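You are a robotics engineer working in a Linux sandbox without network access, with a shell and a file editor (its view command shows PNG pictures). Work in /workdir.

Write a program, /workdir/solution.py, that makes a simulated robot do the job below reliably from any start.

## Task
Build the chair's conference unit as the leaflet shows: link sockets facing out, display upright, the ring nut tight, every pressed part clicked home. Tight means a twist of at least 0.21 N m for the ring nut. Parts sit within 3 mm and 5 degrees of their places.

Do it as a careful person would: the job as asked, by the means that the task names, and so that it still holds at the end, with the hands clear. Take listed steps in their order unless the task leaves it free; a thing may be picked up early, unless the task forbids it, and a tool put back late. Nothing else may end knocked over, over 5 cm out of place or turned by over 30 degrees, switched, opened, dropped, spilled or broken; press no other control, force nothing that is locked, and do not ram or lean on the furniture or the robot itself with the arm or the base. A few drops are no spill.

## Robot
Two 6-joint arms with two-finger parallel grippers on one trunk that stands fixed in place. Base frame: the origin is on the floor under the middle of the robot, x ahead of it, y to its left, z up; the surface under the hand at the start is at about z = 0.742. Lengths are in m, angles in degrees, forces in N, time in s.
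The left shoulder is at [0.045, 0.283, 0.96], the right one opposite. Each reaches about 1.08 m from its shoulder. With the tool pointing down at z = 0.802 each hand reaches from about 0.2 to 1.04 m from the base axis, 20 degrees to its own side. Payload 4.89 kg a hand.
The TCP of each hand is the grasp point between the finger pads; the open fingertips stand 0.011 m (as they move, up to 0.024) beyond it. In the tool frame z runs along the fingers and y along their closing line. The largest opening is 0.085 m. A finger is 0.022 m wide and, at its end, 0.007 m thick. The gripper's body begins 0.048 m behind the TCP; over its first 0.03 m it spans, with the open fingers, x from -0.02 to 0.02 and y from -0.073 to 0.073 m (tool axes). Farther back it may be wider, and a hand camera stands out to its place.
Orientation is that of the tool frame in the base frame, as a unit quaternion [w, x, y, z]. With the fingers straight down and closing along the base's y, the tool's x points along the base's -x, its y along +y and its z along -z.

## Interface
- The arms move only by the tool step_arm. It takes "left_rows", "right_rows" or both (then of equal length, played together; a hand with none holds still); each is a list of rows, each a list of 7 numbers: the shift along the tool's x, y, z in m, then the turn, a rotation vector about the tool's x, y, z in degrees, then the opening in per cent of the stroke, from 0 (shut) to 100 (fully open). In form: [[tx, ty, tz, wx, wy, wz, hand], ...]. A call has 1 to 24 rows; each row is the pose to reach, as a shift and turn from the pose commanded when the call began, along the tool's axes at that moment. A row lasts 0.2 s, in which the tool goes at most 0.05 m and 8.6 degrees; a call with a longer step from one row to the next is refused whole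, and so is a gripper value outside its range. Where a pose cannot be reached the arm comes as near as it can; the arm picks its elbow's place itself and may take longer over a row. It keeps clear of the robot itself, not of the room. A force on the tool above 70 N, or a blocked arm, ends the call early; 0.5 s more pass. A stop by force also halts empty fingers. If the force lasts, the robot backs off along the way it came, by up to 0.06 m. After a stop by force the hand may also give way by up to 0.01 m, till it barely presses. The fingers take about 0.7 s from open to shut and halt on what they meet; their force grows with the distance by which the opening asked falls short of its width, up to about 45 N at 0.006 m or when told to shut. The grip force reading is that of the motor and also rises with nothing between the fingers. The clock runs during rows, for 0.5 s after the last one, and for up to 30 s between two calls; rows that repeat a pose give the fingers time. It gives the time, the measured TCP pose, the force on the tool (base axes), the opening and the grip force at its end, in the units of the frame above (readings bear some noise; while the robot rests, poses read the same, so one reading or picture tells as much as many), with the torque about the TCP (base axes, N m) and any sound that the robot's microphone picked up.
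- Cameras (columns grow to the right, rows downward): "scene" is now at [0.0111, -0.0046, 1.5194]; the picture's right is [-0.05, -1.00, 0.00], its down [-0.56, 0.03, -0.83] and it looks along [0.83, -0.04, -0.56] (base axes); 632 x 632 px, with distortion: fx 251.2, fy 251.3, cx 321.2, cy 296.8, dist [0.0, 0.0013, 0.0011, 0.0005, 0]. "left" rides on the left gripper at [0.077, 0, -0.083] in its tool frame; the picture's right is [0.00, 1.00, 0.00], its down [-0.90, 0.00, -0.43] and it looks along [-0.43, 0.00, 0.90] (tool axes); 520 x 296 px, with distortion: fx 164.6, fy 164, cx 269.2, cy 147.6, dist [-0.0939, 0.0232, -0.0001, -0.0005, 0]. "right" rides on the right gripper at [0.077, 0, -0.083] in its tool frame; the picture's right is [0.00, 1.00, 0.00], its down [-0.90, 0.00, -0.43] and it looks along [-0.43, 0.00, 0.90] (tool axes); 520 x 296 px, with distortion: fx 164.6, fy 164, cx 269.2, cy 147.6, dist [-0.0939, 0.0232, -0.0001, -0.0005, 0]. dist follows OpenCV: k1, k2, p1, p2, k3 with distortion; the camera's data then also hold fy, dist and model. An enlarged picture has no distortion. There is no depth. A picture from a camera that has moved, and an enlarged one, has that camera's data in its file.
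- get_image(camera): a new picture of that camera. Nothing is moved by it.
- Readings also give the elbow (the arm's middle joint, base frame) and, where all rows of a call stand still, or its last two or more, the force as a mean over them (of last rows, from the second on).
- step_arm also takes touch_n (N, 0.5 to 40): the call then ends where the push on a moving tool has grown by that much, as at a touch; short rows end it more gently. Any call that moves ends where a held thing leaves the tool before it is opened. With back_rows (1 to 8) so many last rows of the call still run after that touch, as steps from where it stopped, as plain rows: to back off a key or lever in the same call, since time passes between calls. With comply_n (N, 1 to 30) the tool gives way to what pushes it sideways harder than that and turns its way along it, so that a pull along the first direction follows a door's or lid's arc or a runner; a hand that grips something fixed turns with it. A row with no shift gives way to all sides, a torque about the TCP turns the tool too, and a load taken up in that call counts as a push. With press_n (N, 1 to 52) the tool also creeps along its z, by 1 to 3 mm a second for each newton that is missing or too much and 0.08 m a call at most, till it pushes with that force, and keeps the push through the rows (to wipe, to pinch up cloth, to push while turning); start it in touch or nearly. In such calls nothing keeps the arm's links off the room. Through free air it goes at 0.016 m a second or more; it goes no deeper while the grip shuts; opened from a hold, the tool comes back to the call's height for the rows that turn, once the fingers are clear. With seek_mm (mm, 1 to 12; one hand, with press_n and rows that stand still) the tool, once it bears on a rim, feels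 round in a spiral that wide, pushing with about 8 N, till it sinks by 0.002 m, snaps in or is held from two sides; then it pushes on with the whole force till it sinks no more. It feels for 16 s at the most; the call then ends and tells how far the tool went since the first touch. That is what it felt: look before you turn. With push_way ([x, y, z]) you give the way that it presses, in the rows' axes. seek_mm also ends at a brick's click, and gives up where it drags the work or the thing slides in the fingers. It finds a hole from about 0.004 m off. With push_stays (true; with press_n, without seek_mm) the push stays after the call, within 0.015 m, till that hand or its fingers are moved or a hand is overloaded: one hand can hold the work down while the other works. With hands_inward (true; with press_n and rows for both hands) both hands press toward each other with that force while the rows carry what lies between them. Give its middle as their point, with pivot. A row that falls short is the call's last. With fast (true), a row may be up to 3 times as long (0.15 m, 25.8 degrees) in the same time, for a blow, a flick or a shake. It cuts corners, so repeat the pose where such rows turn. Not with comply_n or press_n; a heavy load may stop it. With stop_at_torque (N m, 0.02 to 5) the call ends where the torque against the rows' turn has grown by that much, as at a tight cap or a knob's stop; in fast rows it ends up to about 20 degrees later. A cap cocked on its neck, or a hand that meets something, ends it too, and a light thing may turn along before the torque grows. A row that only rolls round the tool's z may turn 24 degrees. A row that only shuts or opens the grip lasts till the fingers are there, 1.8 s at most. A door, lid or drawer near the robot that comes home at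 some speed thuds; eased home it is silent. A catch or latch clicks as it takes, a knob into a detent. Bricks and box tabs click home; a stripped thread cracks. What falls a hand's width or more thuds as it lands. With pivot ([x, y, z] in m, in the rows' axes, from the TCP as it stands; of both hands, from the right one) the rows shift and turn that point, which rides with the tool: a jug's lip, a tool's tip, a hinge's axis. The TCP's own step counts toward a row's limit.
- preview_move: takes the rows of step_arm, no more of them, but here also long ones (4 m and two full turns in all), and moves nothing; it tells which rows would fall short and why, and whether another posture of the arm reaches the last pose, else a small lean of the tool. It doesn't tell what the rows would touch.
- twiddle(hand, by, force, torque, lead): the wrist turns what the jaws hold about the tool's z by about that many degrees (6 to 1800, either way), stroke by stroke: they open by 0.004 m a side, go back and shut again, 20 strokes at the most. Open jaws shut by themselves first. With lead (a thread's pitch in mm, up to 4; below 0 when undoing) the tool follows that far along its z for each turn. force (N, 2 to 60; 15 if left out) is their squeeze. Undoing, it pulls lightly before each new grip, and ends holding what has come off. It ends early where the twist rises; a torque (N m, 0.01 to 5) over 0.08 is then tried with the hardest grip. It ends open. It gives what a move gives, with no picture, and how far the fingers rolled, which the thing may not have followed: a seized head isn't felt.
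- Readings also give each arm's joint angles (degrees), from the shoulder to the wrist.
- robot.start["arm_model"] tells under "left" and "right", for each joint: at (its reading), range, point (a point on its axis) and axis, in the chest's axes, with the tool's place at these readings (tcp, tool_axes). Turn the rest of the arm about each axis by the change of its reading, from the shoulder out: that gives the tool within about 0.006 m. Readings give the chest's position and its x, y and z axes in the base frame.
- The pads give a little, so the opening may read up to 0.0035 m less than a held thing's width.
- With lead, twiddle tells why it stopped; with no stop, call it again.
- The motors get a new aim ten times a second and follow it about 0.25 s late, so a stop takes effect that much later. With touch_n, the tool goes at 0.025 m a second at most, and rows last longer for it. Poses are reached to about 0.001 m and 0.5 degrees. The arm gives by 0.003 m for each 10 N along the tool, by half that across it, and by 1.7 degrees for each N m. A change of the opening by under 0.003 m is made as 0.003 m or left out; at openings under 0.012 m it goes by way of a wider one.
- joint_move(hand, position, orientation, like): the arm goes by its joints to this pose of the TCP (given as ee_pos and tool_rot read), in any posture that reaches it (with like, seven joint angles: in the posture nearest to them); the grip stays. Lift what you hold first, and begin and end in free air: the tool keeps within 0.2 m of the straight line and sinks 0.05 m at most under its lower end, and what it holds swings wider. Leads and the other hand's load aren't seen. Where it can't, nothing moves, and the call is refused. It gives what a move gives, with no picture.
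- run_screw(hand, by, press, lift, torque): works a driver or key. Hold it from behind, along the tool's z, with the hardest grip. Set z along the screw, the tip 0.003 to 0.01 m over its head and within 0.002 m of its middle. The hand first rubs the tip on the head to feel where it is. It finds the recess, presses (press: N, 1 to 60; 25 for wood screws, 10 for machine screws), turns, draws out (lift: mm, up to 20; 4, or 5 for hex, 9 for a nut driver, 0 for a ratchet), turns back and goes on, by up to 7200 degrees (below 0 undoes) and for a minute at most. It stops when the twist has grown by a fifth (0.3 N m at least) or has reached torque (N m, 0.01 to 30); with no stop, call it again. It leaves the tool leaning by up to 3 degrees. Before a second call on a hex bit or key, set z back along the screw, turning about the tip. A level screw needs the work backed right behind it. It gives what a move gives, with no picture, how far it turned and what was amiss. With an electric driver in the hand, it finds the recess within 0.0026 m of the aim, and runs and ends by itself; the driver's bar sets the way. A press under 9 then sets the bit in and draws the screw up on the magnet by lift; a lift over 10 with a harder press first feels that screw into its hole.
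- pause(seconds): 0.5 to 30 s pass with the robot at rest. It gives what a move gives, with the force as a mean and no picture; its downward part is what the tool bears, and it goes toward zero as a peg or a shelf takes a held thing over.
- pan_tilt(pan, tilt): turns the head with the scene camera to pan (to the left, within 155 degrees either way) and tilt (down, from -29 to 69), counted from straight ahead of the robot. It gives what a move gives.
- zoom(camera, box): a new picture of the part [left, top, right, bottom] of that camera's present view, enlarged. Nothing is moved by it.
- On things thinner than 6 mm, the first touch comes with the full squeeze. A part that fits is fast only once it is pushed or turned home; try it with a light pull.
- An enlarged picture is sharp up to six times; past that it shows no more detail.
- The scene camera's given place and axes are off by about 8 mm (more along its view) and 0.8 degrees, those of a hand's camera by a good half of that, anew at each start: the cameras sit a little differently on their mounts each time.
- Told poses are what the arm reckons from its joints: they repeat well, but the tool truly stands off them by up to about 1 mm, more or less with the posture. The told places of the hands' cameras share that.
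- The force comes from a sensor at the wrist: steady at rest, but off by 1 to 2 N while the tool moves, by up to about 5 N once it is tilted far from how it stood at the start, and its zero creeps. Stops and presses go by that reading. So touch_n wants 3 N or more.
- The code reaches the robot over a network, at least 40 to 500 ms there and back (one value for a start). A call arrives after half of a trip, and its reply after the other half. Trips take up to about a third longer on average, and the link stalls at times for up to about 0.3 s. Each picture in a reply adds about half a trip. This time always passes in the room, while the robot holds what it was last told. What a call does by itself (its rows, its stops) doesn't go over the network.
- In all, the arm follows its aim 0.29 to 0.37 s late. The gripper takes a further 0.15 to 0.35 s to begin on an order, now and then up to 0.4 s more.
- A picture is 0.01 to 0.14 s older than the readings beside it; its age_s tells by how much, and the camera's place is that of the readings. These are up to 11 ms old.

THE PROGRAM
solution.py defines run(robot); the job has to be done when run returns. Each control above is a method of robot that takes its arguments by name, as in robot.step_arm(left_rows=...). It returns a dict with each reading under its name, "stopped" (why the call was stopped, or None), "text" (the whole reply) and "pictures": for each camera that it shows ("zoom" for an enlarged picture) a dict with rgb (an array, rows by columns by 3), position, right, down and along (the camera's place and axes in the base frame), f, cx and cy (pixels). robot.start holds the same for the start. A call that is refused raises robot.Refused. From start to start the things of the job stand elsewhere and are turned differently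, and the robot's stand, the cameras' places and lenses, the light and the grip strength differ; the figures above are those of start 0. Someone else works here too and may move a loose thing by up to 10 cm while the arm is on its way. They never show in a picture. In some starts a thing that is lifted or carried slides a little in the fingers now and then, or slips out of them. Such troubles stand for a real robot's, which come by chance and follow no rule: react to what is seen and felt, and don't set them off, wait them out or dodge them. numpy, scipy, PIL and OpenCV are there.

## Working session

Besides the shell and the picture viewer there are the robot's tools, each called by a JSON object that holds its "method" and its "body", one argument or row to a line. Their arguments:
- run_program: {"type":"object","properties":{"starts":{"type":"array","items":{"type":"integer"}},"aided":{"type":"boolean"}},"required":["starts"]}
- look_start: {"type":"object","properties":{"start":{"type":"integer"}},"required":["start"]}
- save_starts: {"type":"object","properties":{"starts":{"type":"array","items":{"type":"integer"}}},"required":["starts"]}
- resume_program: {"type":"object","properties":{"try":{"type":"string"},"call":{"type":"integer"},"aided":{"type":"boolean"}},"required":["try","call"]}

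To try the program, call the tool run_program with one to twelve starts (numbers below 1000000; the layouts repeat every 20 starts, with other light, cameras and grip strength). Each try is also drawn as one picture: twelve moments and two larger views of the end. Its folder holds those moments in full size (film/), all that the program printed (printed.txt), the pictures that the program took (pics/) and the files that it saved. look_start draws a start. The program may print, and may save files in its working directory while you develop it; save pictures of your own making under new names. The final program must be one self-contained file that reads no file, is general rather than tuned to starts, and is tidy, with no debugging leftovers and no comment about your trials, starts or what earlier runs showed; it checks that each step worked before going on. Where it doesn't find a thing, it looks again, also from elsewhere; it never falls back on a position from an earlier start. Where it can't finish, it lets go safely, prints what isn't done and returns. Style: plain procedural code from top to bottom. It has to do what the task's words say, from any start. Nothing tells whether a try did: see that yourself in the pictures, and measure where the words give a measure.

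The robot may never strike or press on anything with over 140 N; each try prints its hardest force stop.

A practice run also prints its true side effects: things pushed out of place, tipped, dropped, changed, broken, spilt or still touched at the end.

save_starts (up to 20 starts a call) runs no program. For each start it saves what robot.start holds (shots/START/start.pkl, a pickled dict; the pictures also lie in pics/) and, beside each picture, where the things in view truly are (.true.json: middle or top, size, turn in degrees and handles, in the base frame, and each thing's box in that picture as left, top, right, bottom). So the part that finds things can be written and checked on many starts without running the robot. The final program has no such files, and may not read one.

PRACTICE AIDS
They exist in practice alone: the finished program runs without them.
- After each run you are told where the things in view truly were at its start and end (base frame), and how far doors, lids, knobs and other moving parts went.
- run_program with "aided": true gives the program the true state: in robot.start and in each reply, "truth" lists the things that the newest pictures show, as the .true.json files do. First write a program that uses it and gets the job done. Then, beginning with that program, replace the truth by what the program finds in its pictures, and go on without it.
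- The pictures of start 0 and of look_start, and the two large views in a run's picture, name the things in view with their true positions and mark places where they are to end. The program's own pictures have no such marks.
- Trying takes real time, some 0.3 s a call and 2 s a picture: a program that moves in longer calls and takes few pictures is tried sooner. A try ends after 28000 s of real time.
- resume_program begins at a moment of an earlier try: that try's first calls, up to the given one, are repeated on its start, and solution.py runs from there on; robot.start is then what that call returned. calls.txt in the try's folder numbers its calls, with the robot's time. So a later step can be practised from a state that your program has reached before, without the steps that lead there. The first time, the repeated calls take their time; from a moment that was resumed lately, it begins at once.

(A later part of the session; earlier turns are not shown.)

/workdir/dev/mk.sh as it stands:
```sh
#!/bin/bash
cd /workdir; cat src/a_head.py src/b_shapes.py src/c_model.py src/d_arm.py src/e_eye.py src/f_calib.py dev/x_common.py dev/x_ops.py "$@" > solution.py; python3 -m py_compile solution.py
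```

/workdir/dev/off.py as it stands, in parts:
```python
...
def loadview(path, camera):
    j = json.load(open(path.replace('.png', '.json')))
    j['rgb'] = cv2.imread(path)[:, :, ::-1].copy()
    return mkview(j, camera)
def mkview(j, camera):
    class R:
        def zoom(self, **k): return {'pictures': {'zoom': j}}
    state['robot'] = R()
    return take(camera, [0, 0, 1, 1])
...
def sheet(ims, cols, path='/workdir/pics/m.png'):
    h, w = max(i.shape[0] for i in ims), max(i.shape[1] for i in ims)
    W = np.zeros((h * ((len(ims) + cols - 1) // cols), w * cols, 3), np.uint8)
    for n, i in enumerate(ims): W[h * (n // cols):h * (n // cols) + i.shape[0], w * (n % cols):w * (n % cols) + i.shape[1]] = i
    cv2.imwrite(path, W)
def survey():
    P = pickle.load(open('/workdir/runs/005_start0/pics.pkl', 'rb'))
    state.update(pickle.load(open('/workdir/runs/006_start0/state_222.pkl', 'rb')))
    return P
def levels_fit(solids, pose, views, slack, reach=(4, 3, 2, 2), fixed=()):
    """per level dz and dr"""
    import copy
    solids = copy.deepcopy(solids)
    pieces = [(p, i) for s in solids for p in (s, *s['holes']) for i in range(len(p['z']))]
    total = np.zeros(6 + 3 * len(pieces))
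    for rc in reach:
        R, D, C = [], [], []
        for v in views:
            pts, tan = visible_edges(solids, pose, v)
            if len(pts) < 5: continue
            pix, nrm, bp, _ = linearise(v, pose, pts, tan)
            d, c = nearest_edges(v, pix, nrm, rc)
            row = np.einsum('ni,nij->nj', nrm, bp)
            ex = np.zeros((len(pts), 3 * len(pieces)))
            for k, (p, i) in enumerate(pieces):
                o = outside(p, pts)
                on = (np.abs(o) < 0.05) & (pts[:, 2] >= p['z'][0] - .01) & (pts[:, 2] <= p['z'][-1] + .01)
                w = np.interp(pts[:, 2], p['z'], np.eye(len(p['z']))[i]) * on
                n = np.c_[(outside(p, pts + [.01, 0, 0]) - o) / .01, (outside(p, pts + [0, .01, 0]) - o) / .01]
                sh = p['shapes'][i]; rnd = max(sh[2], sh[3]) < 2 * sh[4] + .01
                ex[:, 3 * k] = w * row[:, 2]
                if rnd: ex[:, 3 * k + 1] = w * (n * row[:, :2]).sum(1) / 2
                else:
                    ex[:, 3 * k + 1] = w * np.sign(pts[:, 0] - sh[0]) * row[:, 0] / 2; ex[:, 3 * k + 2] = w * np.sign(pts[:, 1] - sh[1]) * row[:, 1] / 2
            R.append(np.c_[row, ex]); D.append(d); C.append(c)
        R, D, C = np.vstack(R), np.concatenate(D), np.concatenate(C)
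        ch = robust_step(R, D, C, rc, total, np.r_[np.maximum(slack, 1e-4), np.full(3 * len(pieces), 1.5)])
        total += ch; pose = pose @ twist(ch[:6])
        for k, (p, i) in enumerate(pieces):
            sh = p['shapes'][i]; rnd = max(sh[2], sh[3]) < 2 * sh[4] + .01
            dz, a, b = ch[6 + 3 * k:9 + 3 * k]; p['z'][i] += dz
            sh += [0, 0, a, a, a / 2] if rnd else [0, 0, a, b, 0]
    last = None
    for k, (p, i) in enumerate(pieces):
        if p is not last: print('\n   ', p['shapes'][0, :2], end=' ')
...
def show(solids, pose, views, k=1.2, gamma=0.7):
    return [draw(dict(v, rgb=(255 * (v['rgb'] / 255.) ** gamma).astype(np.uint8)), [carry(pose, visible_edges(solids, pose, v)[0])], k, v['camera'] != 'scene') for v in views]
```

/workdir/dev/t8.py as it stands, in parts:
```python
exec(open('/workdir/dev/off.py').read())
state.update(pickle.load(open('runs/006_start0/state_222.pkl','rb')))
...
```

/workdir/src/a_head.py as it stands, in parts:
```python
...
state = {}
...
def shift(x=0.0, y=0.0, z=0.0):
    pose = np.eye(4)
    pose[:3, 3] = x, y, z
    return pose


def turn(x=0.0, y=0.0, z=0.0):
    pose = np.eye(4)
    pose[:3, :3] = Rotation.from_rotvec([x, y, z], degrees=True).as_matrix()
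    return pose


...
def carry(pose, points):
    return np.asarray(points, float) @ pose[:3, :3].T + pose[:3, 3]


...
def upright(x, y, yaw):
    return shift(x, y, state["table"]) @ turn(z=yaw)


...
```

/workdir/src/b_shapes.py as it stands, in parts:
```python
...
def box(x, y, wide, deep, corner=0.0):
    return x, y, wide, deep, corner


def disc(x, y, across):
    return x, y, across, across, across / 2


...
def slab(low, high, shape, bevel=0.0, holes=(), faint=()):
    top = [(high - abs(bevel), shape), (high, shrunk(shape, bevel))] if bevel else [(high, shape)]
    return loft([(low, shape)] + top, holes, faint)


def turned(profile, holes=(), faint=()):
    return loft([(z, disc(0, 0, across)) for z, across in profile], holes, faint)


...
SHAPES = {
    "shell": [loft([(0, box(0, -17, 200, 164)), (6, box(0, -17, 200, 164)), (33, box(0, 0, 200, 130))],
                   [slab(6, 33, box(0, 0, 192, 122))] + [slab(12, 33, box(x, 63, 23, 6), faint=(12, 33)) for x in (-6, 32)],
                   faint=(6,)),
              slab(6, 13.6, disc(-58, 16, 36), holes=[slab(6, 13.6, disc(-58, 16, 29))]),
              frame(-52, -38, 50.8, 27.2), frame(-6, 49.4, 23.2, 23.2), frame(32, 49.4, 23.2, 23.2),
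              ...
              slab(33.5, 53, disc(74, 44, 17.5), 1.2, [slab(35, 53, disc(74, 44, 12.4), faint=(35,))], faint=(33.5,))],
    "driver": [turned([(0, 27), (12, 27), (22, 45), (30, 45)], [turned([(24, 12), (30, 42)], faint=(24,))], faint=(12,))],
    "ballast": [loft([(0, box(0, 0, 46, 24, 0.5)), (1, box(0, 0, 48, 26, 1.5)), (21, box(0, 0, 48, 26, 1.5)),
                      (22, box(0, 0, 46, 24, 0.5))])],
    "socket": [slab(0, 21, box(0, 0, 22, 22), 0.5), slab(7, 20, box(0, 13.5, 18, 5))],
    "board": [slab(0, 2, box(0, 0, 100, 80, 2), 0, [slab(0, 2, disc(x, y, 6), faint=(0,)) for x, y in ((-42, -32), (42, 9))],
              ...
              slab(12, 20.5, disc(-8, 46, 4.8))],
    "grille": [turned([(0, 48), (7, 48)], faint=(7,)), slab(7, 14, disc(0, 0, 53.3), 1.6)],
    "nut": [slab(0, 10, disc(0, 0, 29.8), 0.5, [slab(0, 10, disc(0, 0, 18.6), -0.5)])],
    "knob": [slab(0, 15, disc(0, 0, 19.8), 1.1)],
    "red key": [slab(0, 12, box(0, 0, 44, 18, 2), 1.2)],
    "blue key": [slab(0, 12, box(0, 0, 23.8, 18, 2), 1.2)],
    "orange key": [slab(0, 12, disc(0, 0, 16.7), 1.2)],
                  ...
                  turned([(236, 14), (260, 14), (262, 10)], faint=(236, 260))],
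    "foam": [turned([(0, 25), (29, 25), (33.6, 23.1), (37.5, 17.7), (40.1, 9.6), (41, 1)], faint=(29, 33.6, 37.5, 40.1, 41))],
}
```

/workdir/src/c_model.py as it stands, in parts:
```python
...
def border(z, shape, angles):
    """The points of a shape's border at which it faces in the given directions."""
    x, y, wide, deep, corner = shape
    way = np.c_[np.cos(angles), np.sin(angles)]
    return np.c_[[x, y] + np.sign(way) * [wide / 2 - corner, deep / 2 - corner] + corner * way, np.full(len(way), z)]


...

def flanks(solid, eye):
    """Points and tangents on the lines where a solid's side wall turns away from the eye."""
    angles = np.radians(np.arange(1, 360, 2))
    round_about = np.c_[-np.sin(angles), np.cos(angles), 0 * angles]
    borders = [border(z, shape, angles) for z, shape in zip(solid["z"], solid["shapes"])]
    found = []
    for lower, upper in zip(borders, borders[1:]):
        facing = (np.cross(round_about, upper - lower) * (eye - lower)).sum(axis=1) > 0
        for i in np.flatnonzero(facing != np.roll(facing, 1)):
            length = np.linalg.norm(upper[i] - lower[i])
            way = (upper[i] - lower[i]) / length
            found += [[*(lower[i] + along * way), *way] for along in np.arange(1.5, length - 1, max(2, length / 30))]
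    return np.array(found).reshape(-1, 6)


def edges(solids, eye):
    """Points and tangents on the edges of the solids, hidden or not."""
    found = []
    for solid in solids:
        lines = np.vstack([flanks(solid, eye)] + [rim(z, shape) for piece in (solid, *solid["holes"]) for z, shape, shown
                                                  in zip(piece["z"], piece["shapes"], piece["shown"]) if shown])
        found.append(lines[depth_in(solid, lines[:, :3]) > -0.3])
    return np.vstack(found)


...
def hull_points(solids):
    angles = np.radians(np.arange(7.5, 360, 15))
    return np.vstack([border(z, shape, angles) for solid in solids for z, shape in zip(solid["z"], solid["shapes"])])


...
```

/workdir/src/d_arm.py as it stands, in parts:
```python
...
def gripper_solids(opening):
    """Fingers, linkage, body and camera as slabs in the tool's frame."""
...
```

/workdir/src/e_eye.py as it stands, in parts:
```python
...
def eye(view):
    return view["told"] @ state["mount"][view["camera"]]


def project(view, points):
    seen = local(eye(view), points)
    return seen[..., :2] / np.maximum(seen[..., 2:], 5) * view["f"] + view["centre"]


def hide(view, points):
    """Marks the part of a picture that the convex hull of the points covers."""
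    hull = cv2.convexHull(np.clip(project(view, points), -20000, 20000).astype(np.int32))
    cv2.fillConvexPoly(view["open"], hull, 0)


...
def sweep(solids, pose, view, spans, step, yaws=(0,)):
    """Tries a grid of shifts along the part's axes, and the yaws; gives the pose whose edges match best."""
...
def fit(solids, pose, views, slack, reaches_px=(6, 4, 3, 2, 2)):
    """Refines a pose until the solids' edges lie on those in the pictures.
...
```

View /workdir/pics/m.png

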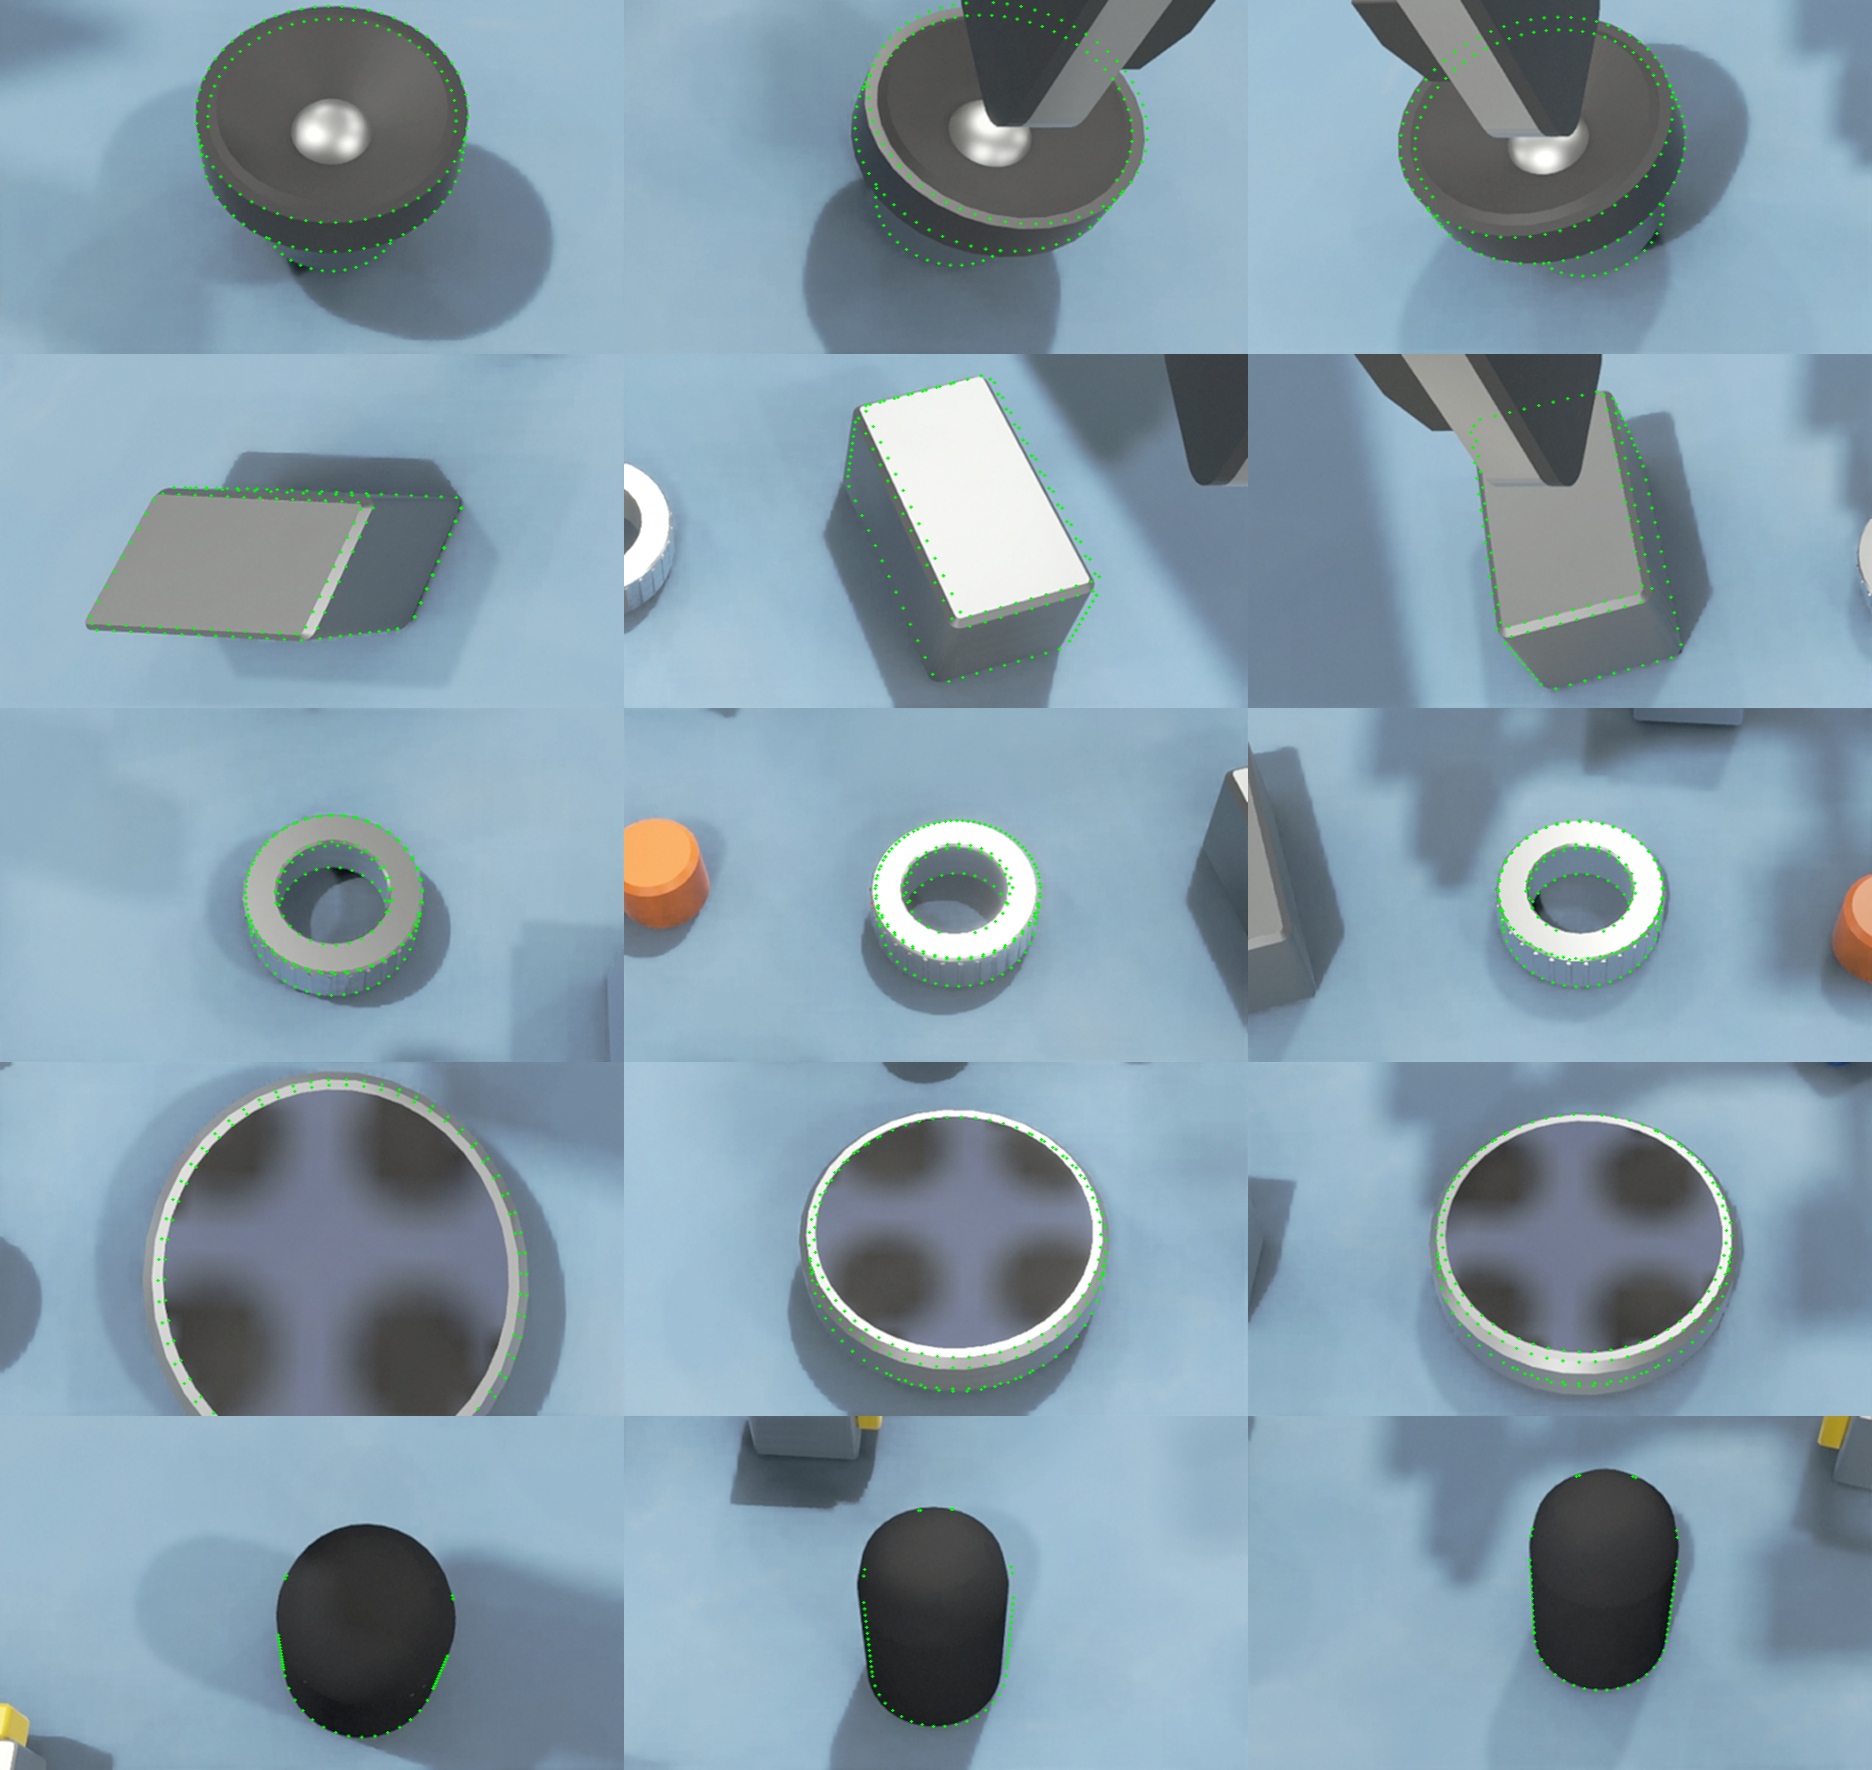

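```bash
cd /workdir; python3 - <<'E'
s=open('src/c_model.py').read()
a=s.index("def flanks"); b=s.index("def edges")
s=s[:a]+'''def flanks(solid, eye):
    """Points and tangents on the lines where a solid's side wall turns away from the eye."""
    angles = np.radians(np.arange(1, 360, 2))
    about = np.c_[-np.sin(angles), np.cos(angles), 0 * angles]
    borders = [border(z, shape, angles) for z, shape in zip(solid["z"], solid["shapes"])]
    found, below = [], None
    for lower, upper, shown in zip(borders, borders[1:], solid["shown"]):
        facing = (np.cross(about, upper - lower) * (eye - lower)).sum(axis=1) > 0
        for i in np.flatnonzero(facing != np.roll(facing, 1)):
            length = np.linalg.norm(upper[i] - lower[i])
            way = (upper[i] - lower[i]) / length
            found += [[*(lower[i] + along * way), *way] for along in np.arange(1.5, length - 1, max(2, length / 30))]
        if below is not None and not shown:
            found += list(np.c_[lower, about][facing != below][2::5])
        below = facing
    return np.array(found).reshape(-1, 6)


'''+s[b:]
open('src/c_model.py','w').write(s)
s=open('dev/off.py').read()
s=s.replace("    total = np.zeros(6 + 3 * len(pieces))\n","    total = np.zeros(6 + 3 * len(pieces) + 3 * len(views))\n")
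s=s.replace("for v in views:\n            pts, tan","for vi, v in enumerate(views):\n            pts, tan").replace("pix, nrm, bp, _ =","pix, nrm, bp, bc =")
s=s.replace("            R.append(np.c_[row, ex]);","            ev = np.zeros((len(pts), 3 * len(views))); ev[:, 3 * vi:3 * vi + 3] = np.einsum('ni,nij->nj', nrm, bc)[:, :3]\n            R.append(np.c_[row, ex, ev]);")
s=s.replace("np.full(3 * len(pieces), 1.5)])","np.full(3 * len(pieces), give), np.full(3 * len(views), 1.5)])\n        for vi, v in enumerate(views): v['told'] = v['told'] @ shift(*ch[6 + 3 * len(pieces) + 3 * vi:][:3])").replace("fixed=()","give=0.7")
open('dev/off.py','w').write(s)
s=open('src/b_shapes.py').read()
s=s.replace('''[turned([(0, 27), (12, 27), (22, 45), (30, 45)], [turned([(24, 12), (30, 42)], faint=(24,))], faint=(12,))]''','''[turned([(0, 27), (12, 27), (20, 45), (29, 45), (30, 43)], [turned([(26, 13), (30, 39)], faint=(30,))], faint=(12,))]''')
s=s.replace('''[turned([(0, 48), (7, 48)], faint=(7,)), slab(7, 14, disc(0, 0, 53.3), 1.6)]''','''[turned([(0, 48), (5, 48)], faint=(5,)), slab(5, 14, disc(0, 0, 54), 1.5), turned([(14, 48), (14.2, 48)], faint=(14,))]''')
s=s.replace('''[slab(0, 10, disc(0, 0, 29.8), 0.5, [slab(0, 10, disc(0, 0, 18.6), -0.5)])]''','''[slab(0, 10, disc(0, 0, 29.4), holes=[slab(0, 10, disc(0, 0, 19))])]''')
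s=s.replace("(0, 25), (29, 25), (33.6, 23.1), (37.5, 17.7), (40.1, 9.6), (41, 1)], faint=(29, 33.6, 37.5, 40.1, 41)","(0, 26), (29, 26), (34, 24), (38.2, 18.4), (41, 10), (42, 1)], faint=(29, 34, 38.2, 41, 42)")
open('src/b_shapes.py','w').write(s)
E
cat > dev/t9.py <<'E'
exec(open('/workdir/dev/off.py').read())
P=survey()
def V(ids):
    vs=[mkview(P[i],P[i]['hand']) for i in ids]
    for v in vs:
        for s in gripper_solids(85)[2:]: hide(v,carry(v['tool'],hull_points([s])))
    return vs
def align(n,p,vs,span=3):
    for v in vs:
        q=sweep(SHAPES[n],p,v,(span,span,0),0.3); q,sh=fit(SHAPES[n],q,[v],[2,2,0,0,0,1],(3,2,2))
        v['told']=p@np.linalg.inv(q)@v['told']
W=state['where']; W['foam']=upright(911,-284,0)
if __name__=='__main__':
  ims=[]
  for n,ids,more in (('driver',(49,50,51),()),('ballast',(43,44,45),()),('nut',(52,53,54),(317,)),('grille',(55,56,57),(268,)),('foam',(70,71,72),()),('knob',(67,68,69),()),('green key',(58,59,60),()),('blue key',(61,62,63),()),('red key',(64,65,66),()),('socket',(46,47,48),())):
    vs=V(ids)+[loadview('runs/008_start0/pics/%d_zoom.png'%i,'right') for i in more]; p=W.get(n,W['socket 2'])
    if n=='socket' and np.abs(project(vs[0],p[:3,3])-[260,150]).max()>100: p=W['socket 1']
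    align(n,p,vs); print(n,end='')
    s,p=levels_fit(SHAPES[n],p,vs,[0,0,0,0,0,2],(5,4,3,2,2))
    ims+=[i[:,110:-110] for i in show(s,p,vs[-2:])]
  sheet(ims,4)
E
python3 dev/t9.py
```

```text
driver
    [0. 0.] (-0.2: 27.2 27.2 n22) (12.0: 27.0 27.0 n0) (20.1: 45.7 45.7 n106) (29.2: 45.9 45.9 n156) (30.5: 43.7 43.7 n60) 
    [0. 0.] (25.9: 13.1 13.1 n7) (30.0: 39.0 39.0 n0) 
    share 0.6978723404255319 [1014. -321.  742.] -77.02477864145344
ballast
    [0. 0.] (0.0: 46.0 24.0 n0) (0.7: 47.8 25.8 n102) (20.8: 47.9 26.0 n142) (22.3: 45.8 23.7 n117) 
    share 0.9169139465875371 [ 975. -168.  742.] -73.04539691116207
nut
    [0. 0.] (-0.0: 29.6 29.6 n97) (9.9: 29.2 29.2 n175) 
    [0. 0.] (0.3: 18.9 18.9 n46) (9.9: 19.3 19.3 n96) 
    share 0.8708240534521158 [ 908. -165.  742.] -97.9896261749689
grille
    [0. 0.] (0.2: 47.9 47.9 n9) (5.0: 48.0 48.0 n0) 
    [0. 0.] (4.7: 54.4 54.4 n82) (12.6: 54.5 54.5 n210) (14.3: 51.6 51.6 n222) 
    [0. 0.] (14.0: 48.0 48.0 n0) (14.4: 48.5 48.5 n226) 
    share 0.9607843137254902 [ 813. -223.  742.] -92.03739932228221
foam
    [0. 0.] (0.2: 26.0 26.0 n139) (28.9: 26.1 26.1 n111) (34.1: 24.0 24.0 n58) (38.0: 18.3 18.3 n16) (41.0: 10.0 10.0 n0) (42.0: 1.0 1.0 n0) 
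    share 1.0 [ 911. -284.  742.] -0.0800942748440788
knob
    [0. 0.] (0.2: 20.1 20.1 n52) (13.8: 20.1 20.1 n104) (15.1: 18.1 18.1 n67) 
    share 0.8933333333333333 [ 810. -160.  742.] -130.03809929914604
green key
    [0. 0.] (-0.2: 16.6 16.6 n41) (10.9: 17.0 17.0 n93) (12.1: 14.6 14.6 n61) 
    share 0.967032967032967 [ 666. -138.  742.] -122.97000924413855
blue key
    [0. 0.] (-0.1: 23.8 17.9 n37) (10.9: 24.0 18.0 n101) (12.1: 21.5 15.6 n92) 
    share 0.9221311475409836 [ 759. -286.  742.] -59.07681481496924
red key
    [0. 0.] (-0.1: 43.9 18.0 n42) (10.7: 44.1 18.1 n119) (12.3: 41.5 16.0 n97) 
    share 0.8707482993197279 [ 677. -347.  742.] -142.0396708695598
socket
    [0. 0.] (0.2: 21.7 21.9 n48) (20.1: 22.1 21.4 n110) (20.6: 21.3 21.3 n104) 
    [ 0.  13.5] (7.4: 17.6 4.7 n29) (19.9: 18.0 5.3 n79) 
    share 0.9148351648351648 [ 847.61 -328.27  742.  ] -106.82204337296304
```

View /workdir/pics/m.png

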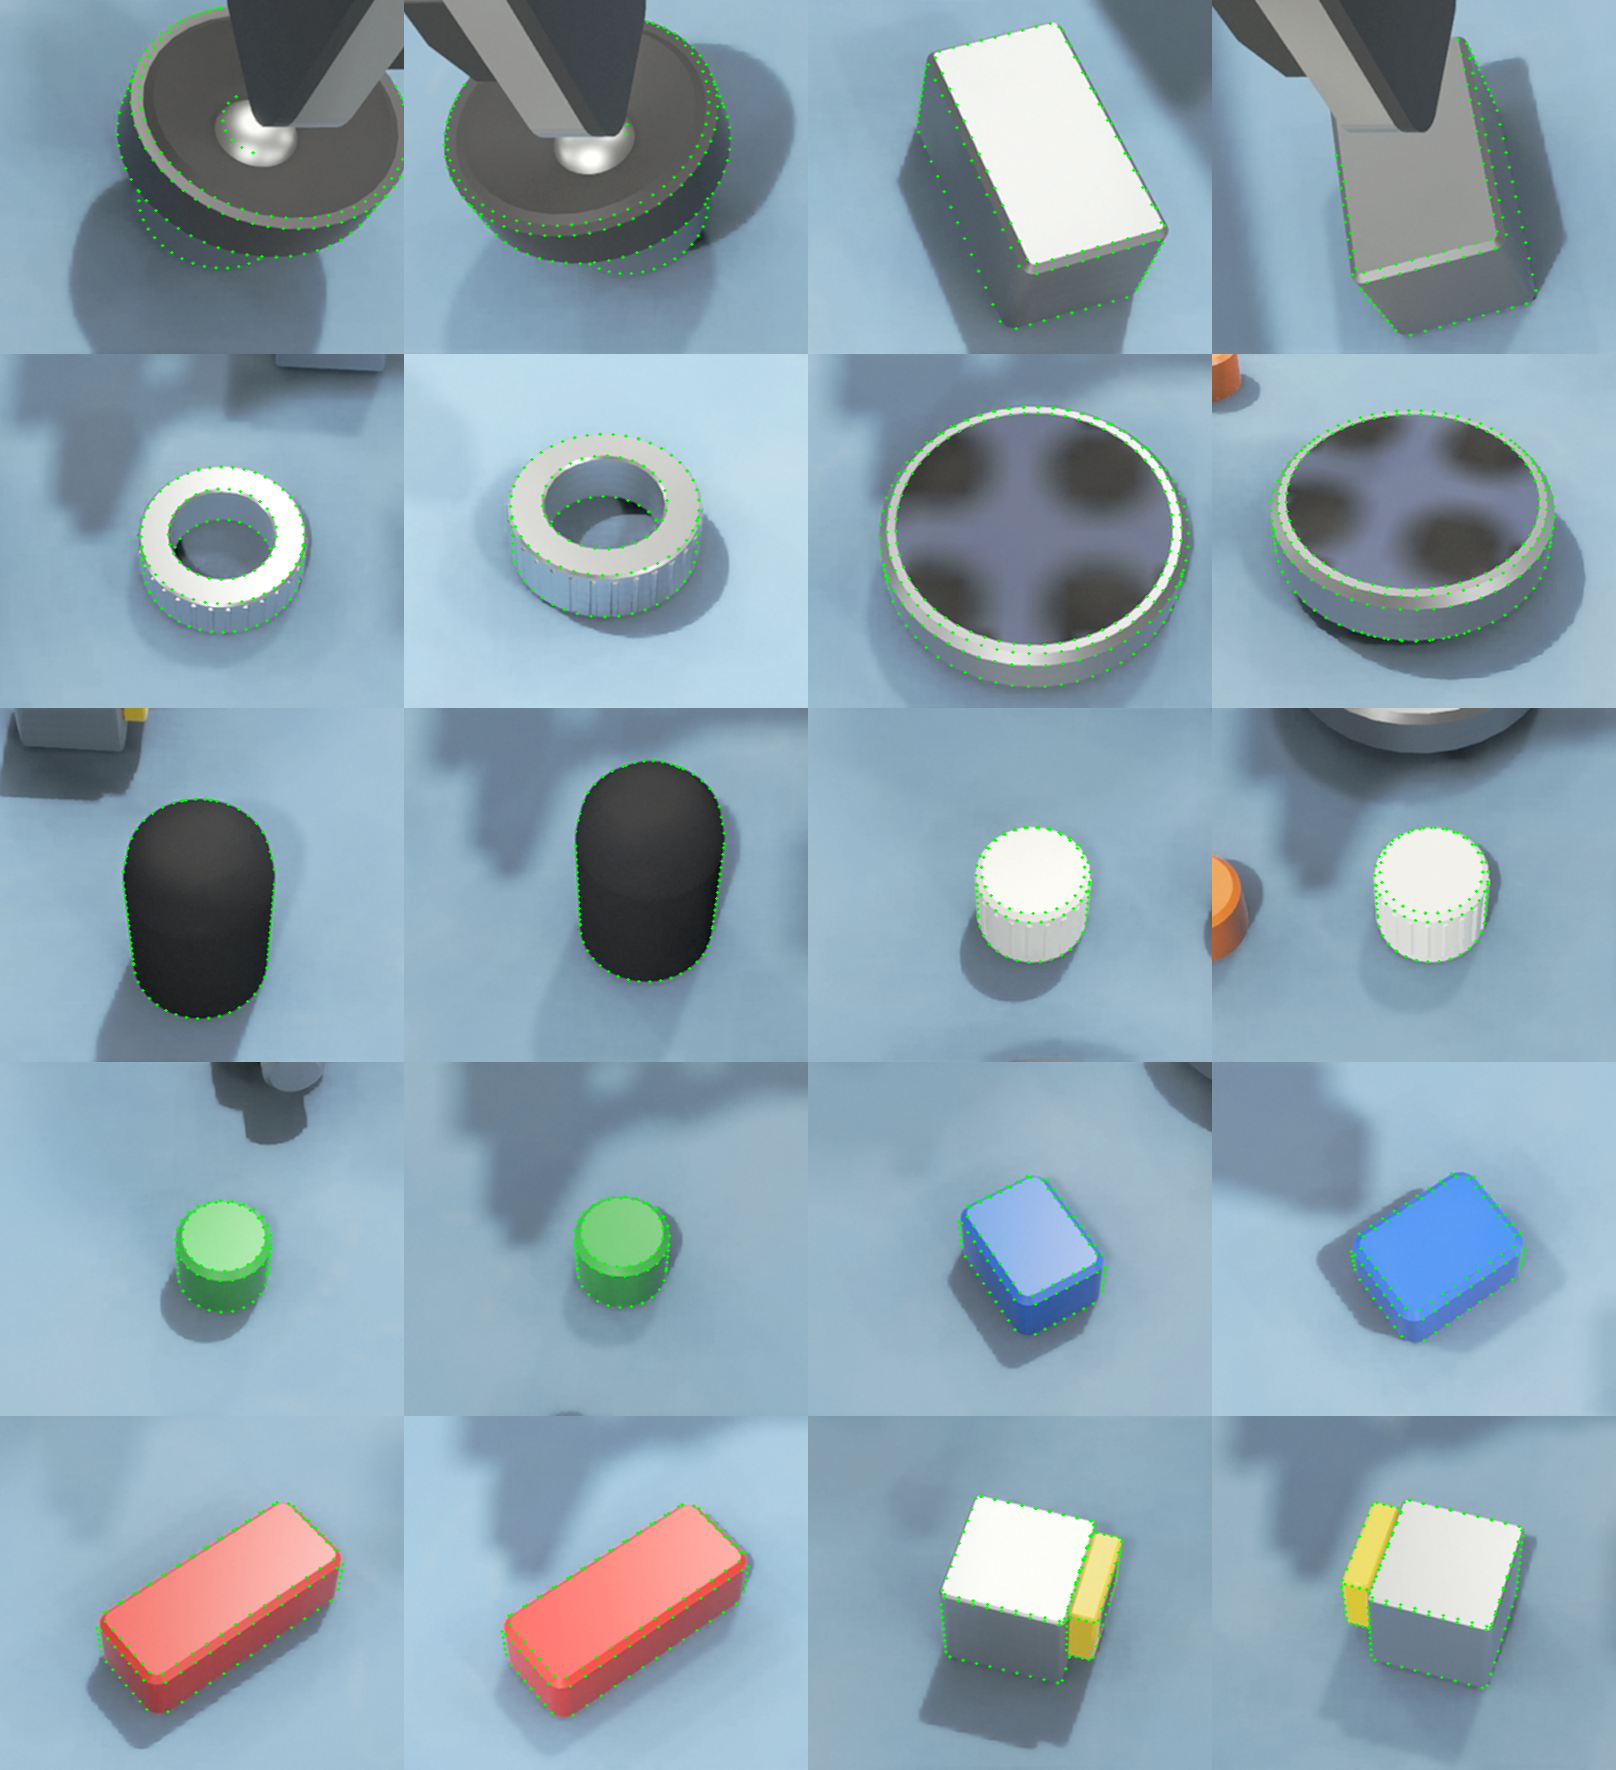

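```bash
cd /workdir; python3 - <<'E'
s=open('src/b_shapes.py').read()
s=s.replace("(20, 45), (29, 45), (30, 43)], [turned([(26, 13), (30, 39)]","(20, 45.8), (29, 45.8), (30.2, 43.6)], [turned([(23, 14), (30.2, 39)]").replace("faint=(30,))], faint=(12,)","faint=(30.2,))], faint=(12,)")
s=s.replace("slab(5, 14, disc(0, 0, 54), 1.5), turned([(14, 48), (14.2, 48)]","slab(5, 14, disc(0, 0, 54.7), 1.5), turned([(14, 48.6), (14.3, 48.6)]")
s=s.replace("disc(0, 0, 19.8), 1.1","disc(0, 0, 20), 1.1").replace("16.7","16.9").replace("23.8, 18","24, 18")
s=s.replace("slab(0, 21, box(0, 0, 22, 22), 0.5), slab(7, 20, box(0, 13.5, 18, 5))","slab(0, 20.3, box(0, 0, 21.7, 21.7)), slab(7.5, 20, box(0, 13.5, 17.8, 5))")
open('src/b_shapes.py','w').write(s)
E
cat > dev/t10.py <<'E'
__name__='x'
exec(open('/workdir/dev/t9.py').read())
ims=[]
vs=V((73,74,75,76,77,78))
p=shift(667,30,751)@turn(z=96)@turn(y=90.7)@shift(z=-131)
S=SHAPES['gooseneck']
p,sh=fit(S,p,vs,[1,5,5,2,0.3,0],(15,10,8,6,4)); print(sh,p)
s,p=levels_fit(S,p,vs,[0.3,3,3,1,0.1,0],(6,5,4,3,2,2),1.0)
ims+=show(s,p,vs,1.2,0.5)
for n,ids in (('shell',(18,19,22,23,28,33,38,36,42)),('cover',(0,1,2))):
    vs=V(ids); p=W[n] if n!='shell' else upright(855.1,20.7,-115.25)
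    align(n,p,vs); print(n,end='')
    s,p=levels_fit(SHAPES[n],p,vs,[0,0,0,0,0,2],(5,4,3,2,2))
    ims+=show(s,p,vs,1.2,0.5)
sheet(ims,3)
E
python3 dev/t10.py
```

```text
0.4048582995951417 [[   0.     -0.99   -0.11  680.92]
 [  -0.02   -0.11    0.99 -100.47]
 [  -1.      0.     -0.02  753.78]
 [   0.      0.      0.      1.  ]]

    [0. 0.] (-0.1: 9.4 9.4 n35) (1.1: 11.8 11.8 n50) (12.0: 11.9 11.9 n24) 
    [0. 0.] (11.8: 20.6 20.6 n73) (36.1: 20.7 20.7 n40) (50.0: 9.0 9.0 n2) 
    [0. 0.] (50.0: 8.2 8.2 n21) (220.1: 7.6 7.6 n36) (227.9: 16.4 16.4 n29) (236.3: 15.4 15.4 n33) 
    [0. 0.] (236.0: 14.9 14.9 n54) (259.8: 14.7 14.7 n85) (261.8: 9.9 9.9 n16) 
    share 0.6640471512770137 [ 681.07 -100.4   753.81] -83.9919515834654
shell
    [  0. -17.] (0.3: 200.0 163.1 n35) (6.8: 200.5 164.1 n298) (33.4: 199.8 129.3 n807) 
    [0. 0.] (5.9: 192.0 122.1 n538) (33.5: 192.5 122.5 n542) 
    [-6. 63.] (12.0: 23.0 6.0 n0) (33.0: 23.0 6.0 n0) 
    [32. 63.] (12.0: 23.0 6.0 n0) (33.0: 23.0 6.0 n0) 
    [-58.  16.] (5.6: 36.3 36.3 n193) (14.0: 36.1 36.1 n366) 
    [-58.  16.] (5.9: 28.7 28.7 n180) (13.3: 30.9 30.9 n188) 
    [-52. -38.] (5.8: 56.3 32.4 n105) (10.7: 55.9 31.4 n325) 
    [-52. -38.] (6.1: 51.4 27.0 n190) (11.6: 50.8 27.2 n0) 
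    [-6.  49.4] (6.0: 28.1 28.6 n128) (12.1: 28.5 28.3 n223) 
    [-6.  49.4] (5.6: 23.1 22.7 n112) (11.9: 23.1 23.7 n211) 
    [32.  49.4] (5.9: 28.4 28.6 n152) (11.9: 28.7 28.2 n229) 
    [32.  49.4] (5.6: 23.0 22.6 n103) (11.7: 22.9 23.7 n229) 
    [-2. 15.] (6.0: 8.9 8.9 n136) (12.6: 8.8 8.8 n200) 
    [58. 15.] (6.1: 8.8 8.8 n138) (12.6: 8.8 8.8 n208) 
    [ 82. -49.] (6.0: 8.8 8.8 n93) (12.7: 8.8 8.8 n148) 
    [ -2. -49.] (6.0: 8.8 8.8 n119) (12.6: 8.8 8.8 n166) 
    [82. -8.] (6.0: 8.8 8.8 n126) (12.6: 8.8 8.8 n178) 
    [74. 44.] (5.9: 21.8 21.8 n292) (33.9: 22.2 22.2 n345) 
    [74. 44.] (33.5: 17.6 17.6 n96) (51.9: 17.5 17.5 n248) (53.7: 15.1 15.1 n130) 
    [74. 44.] (35.0: 12.4 12.4 n0) (52.3: 12.1 12.1 n62) 
    share 0.9196276386521568 [855.1  20.7 742. ] -115.25716347476464
cover
    [0. 0.] (8.0: 200.0 130.0 n3) (12.0: 199.0 129.5 n290) 
    [-58.  16.] (0.0: 50.2 50.2 n0) (11.9: 50.2 50.2 n180) 
    [40.  4.] (0.0: 79.2 45.2 n0) (11.9: 79.3 45.4 n186) 
    [74. 44.] (0.0: 20.0 20.0 n0) (11.9: 20.0 20.0 n90) 
    [-80. -41.] (12.0: 7.7 7.7 n32) (17.6: 7.8 7.8 n72) 
    [-52. -41.] (12.1: 7.4 7.4 n30) (17.5: 7.8 7.8 n72) 
    [-24. -41.] (12.1: 7.4 7.4 n34) (17.5: 7.8 7.8 n69) 
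    [ 14. -41.] (12.1: 12.1 7.0 n34) (17.5: 12.2 7.2 n78) 
    [ 64. -41.] (12.1: 31.9 6.9 n36) (17.6: 32.2 7.2 n108) 
    [-8. 46.] (11.9: 5.0 5.0 n56) (20.6: 4.5 4.5 n82) 
    share 0.9667609618104668 [930. 293. 742.] -97.00073409624204
```

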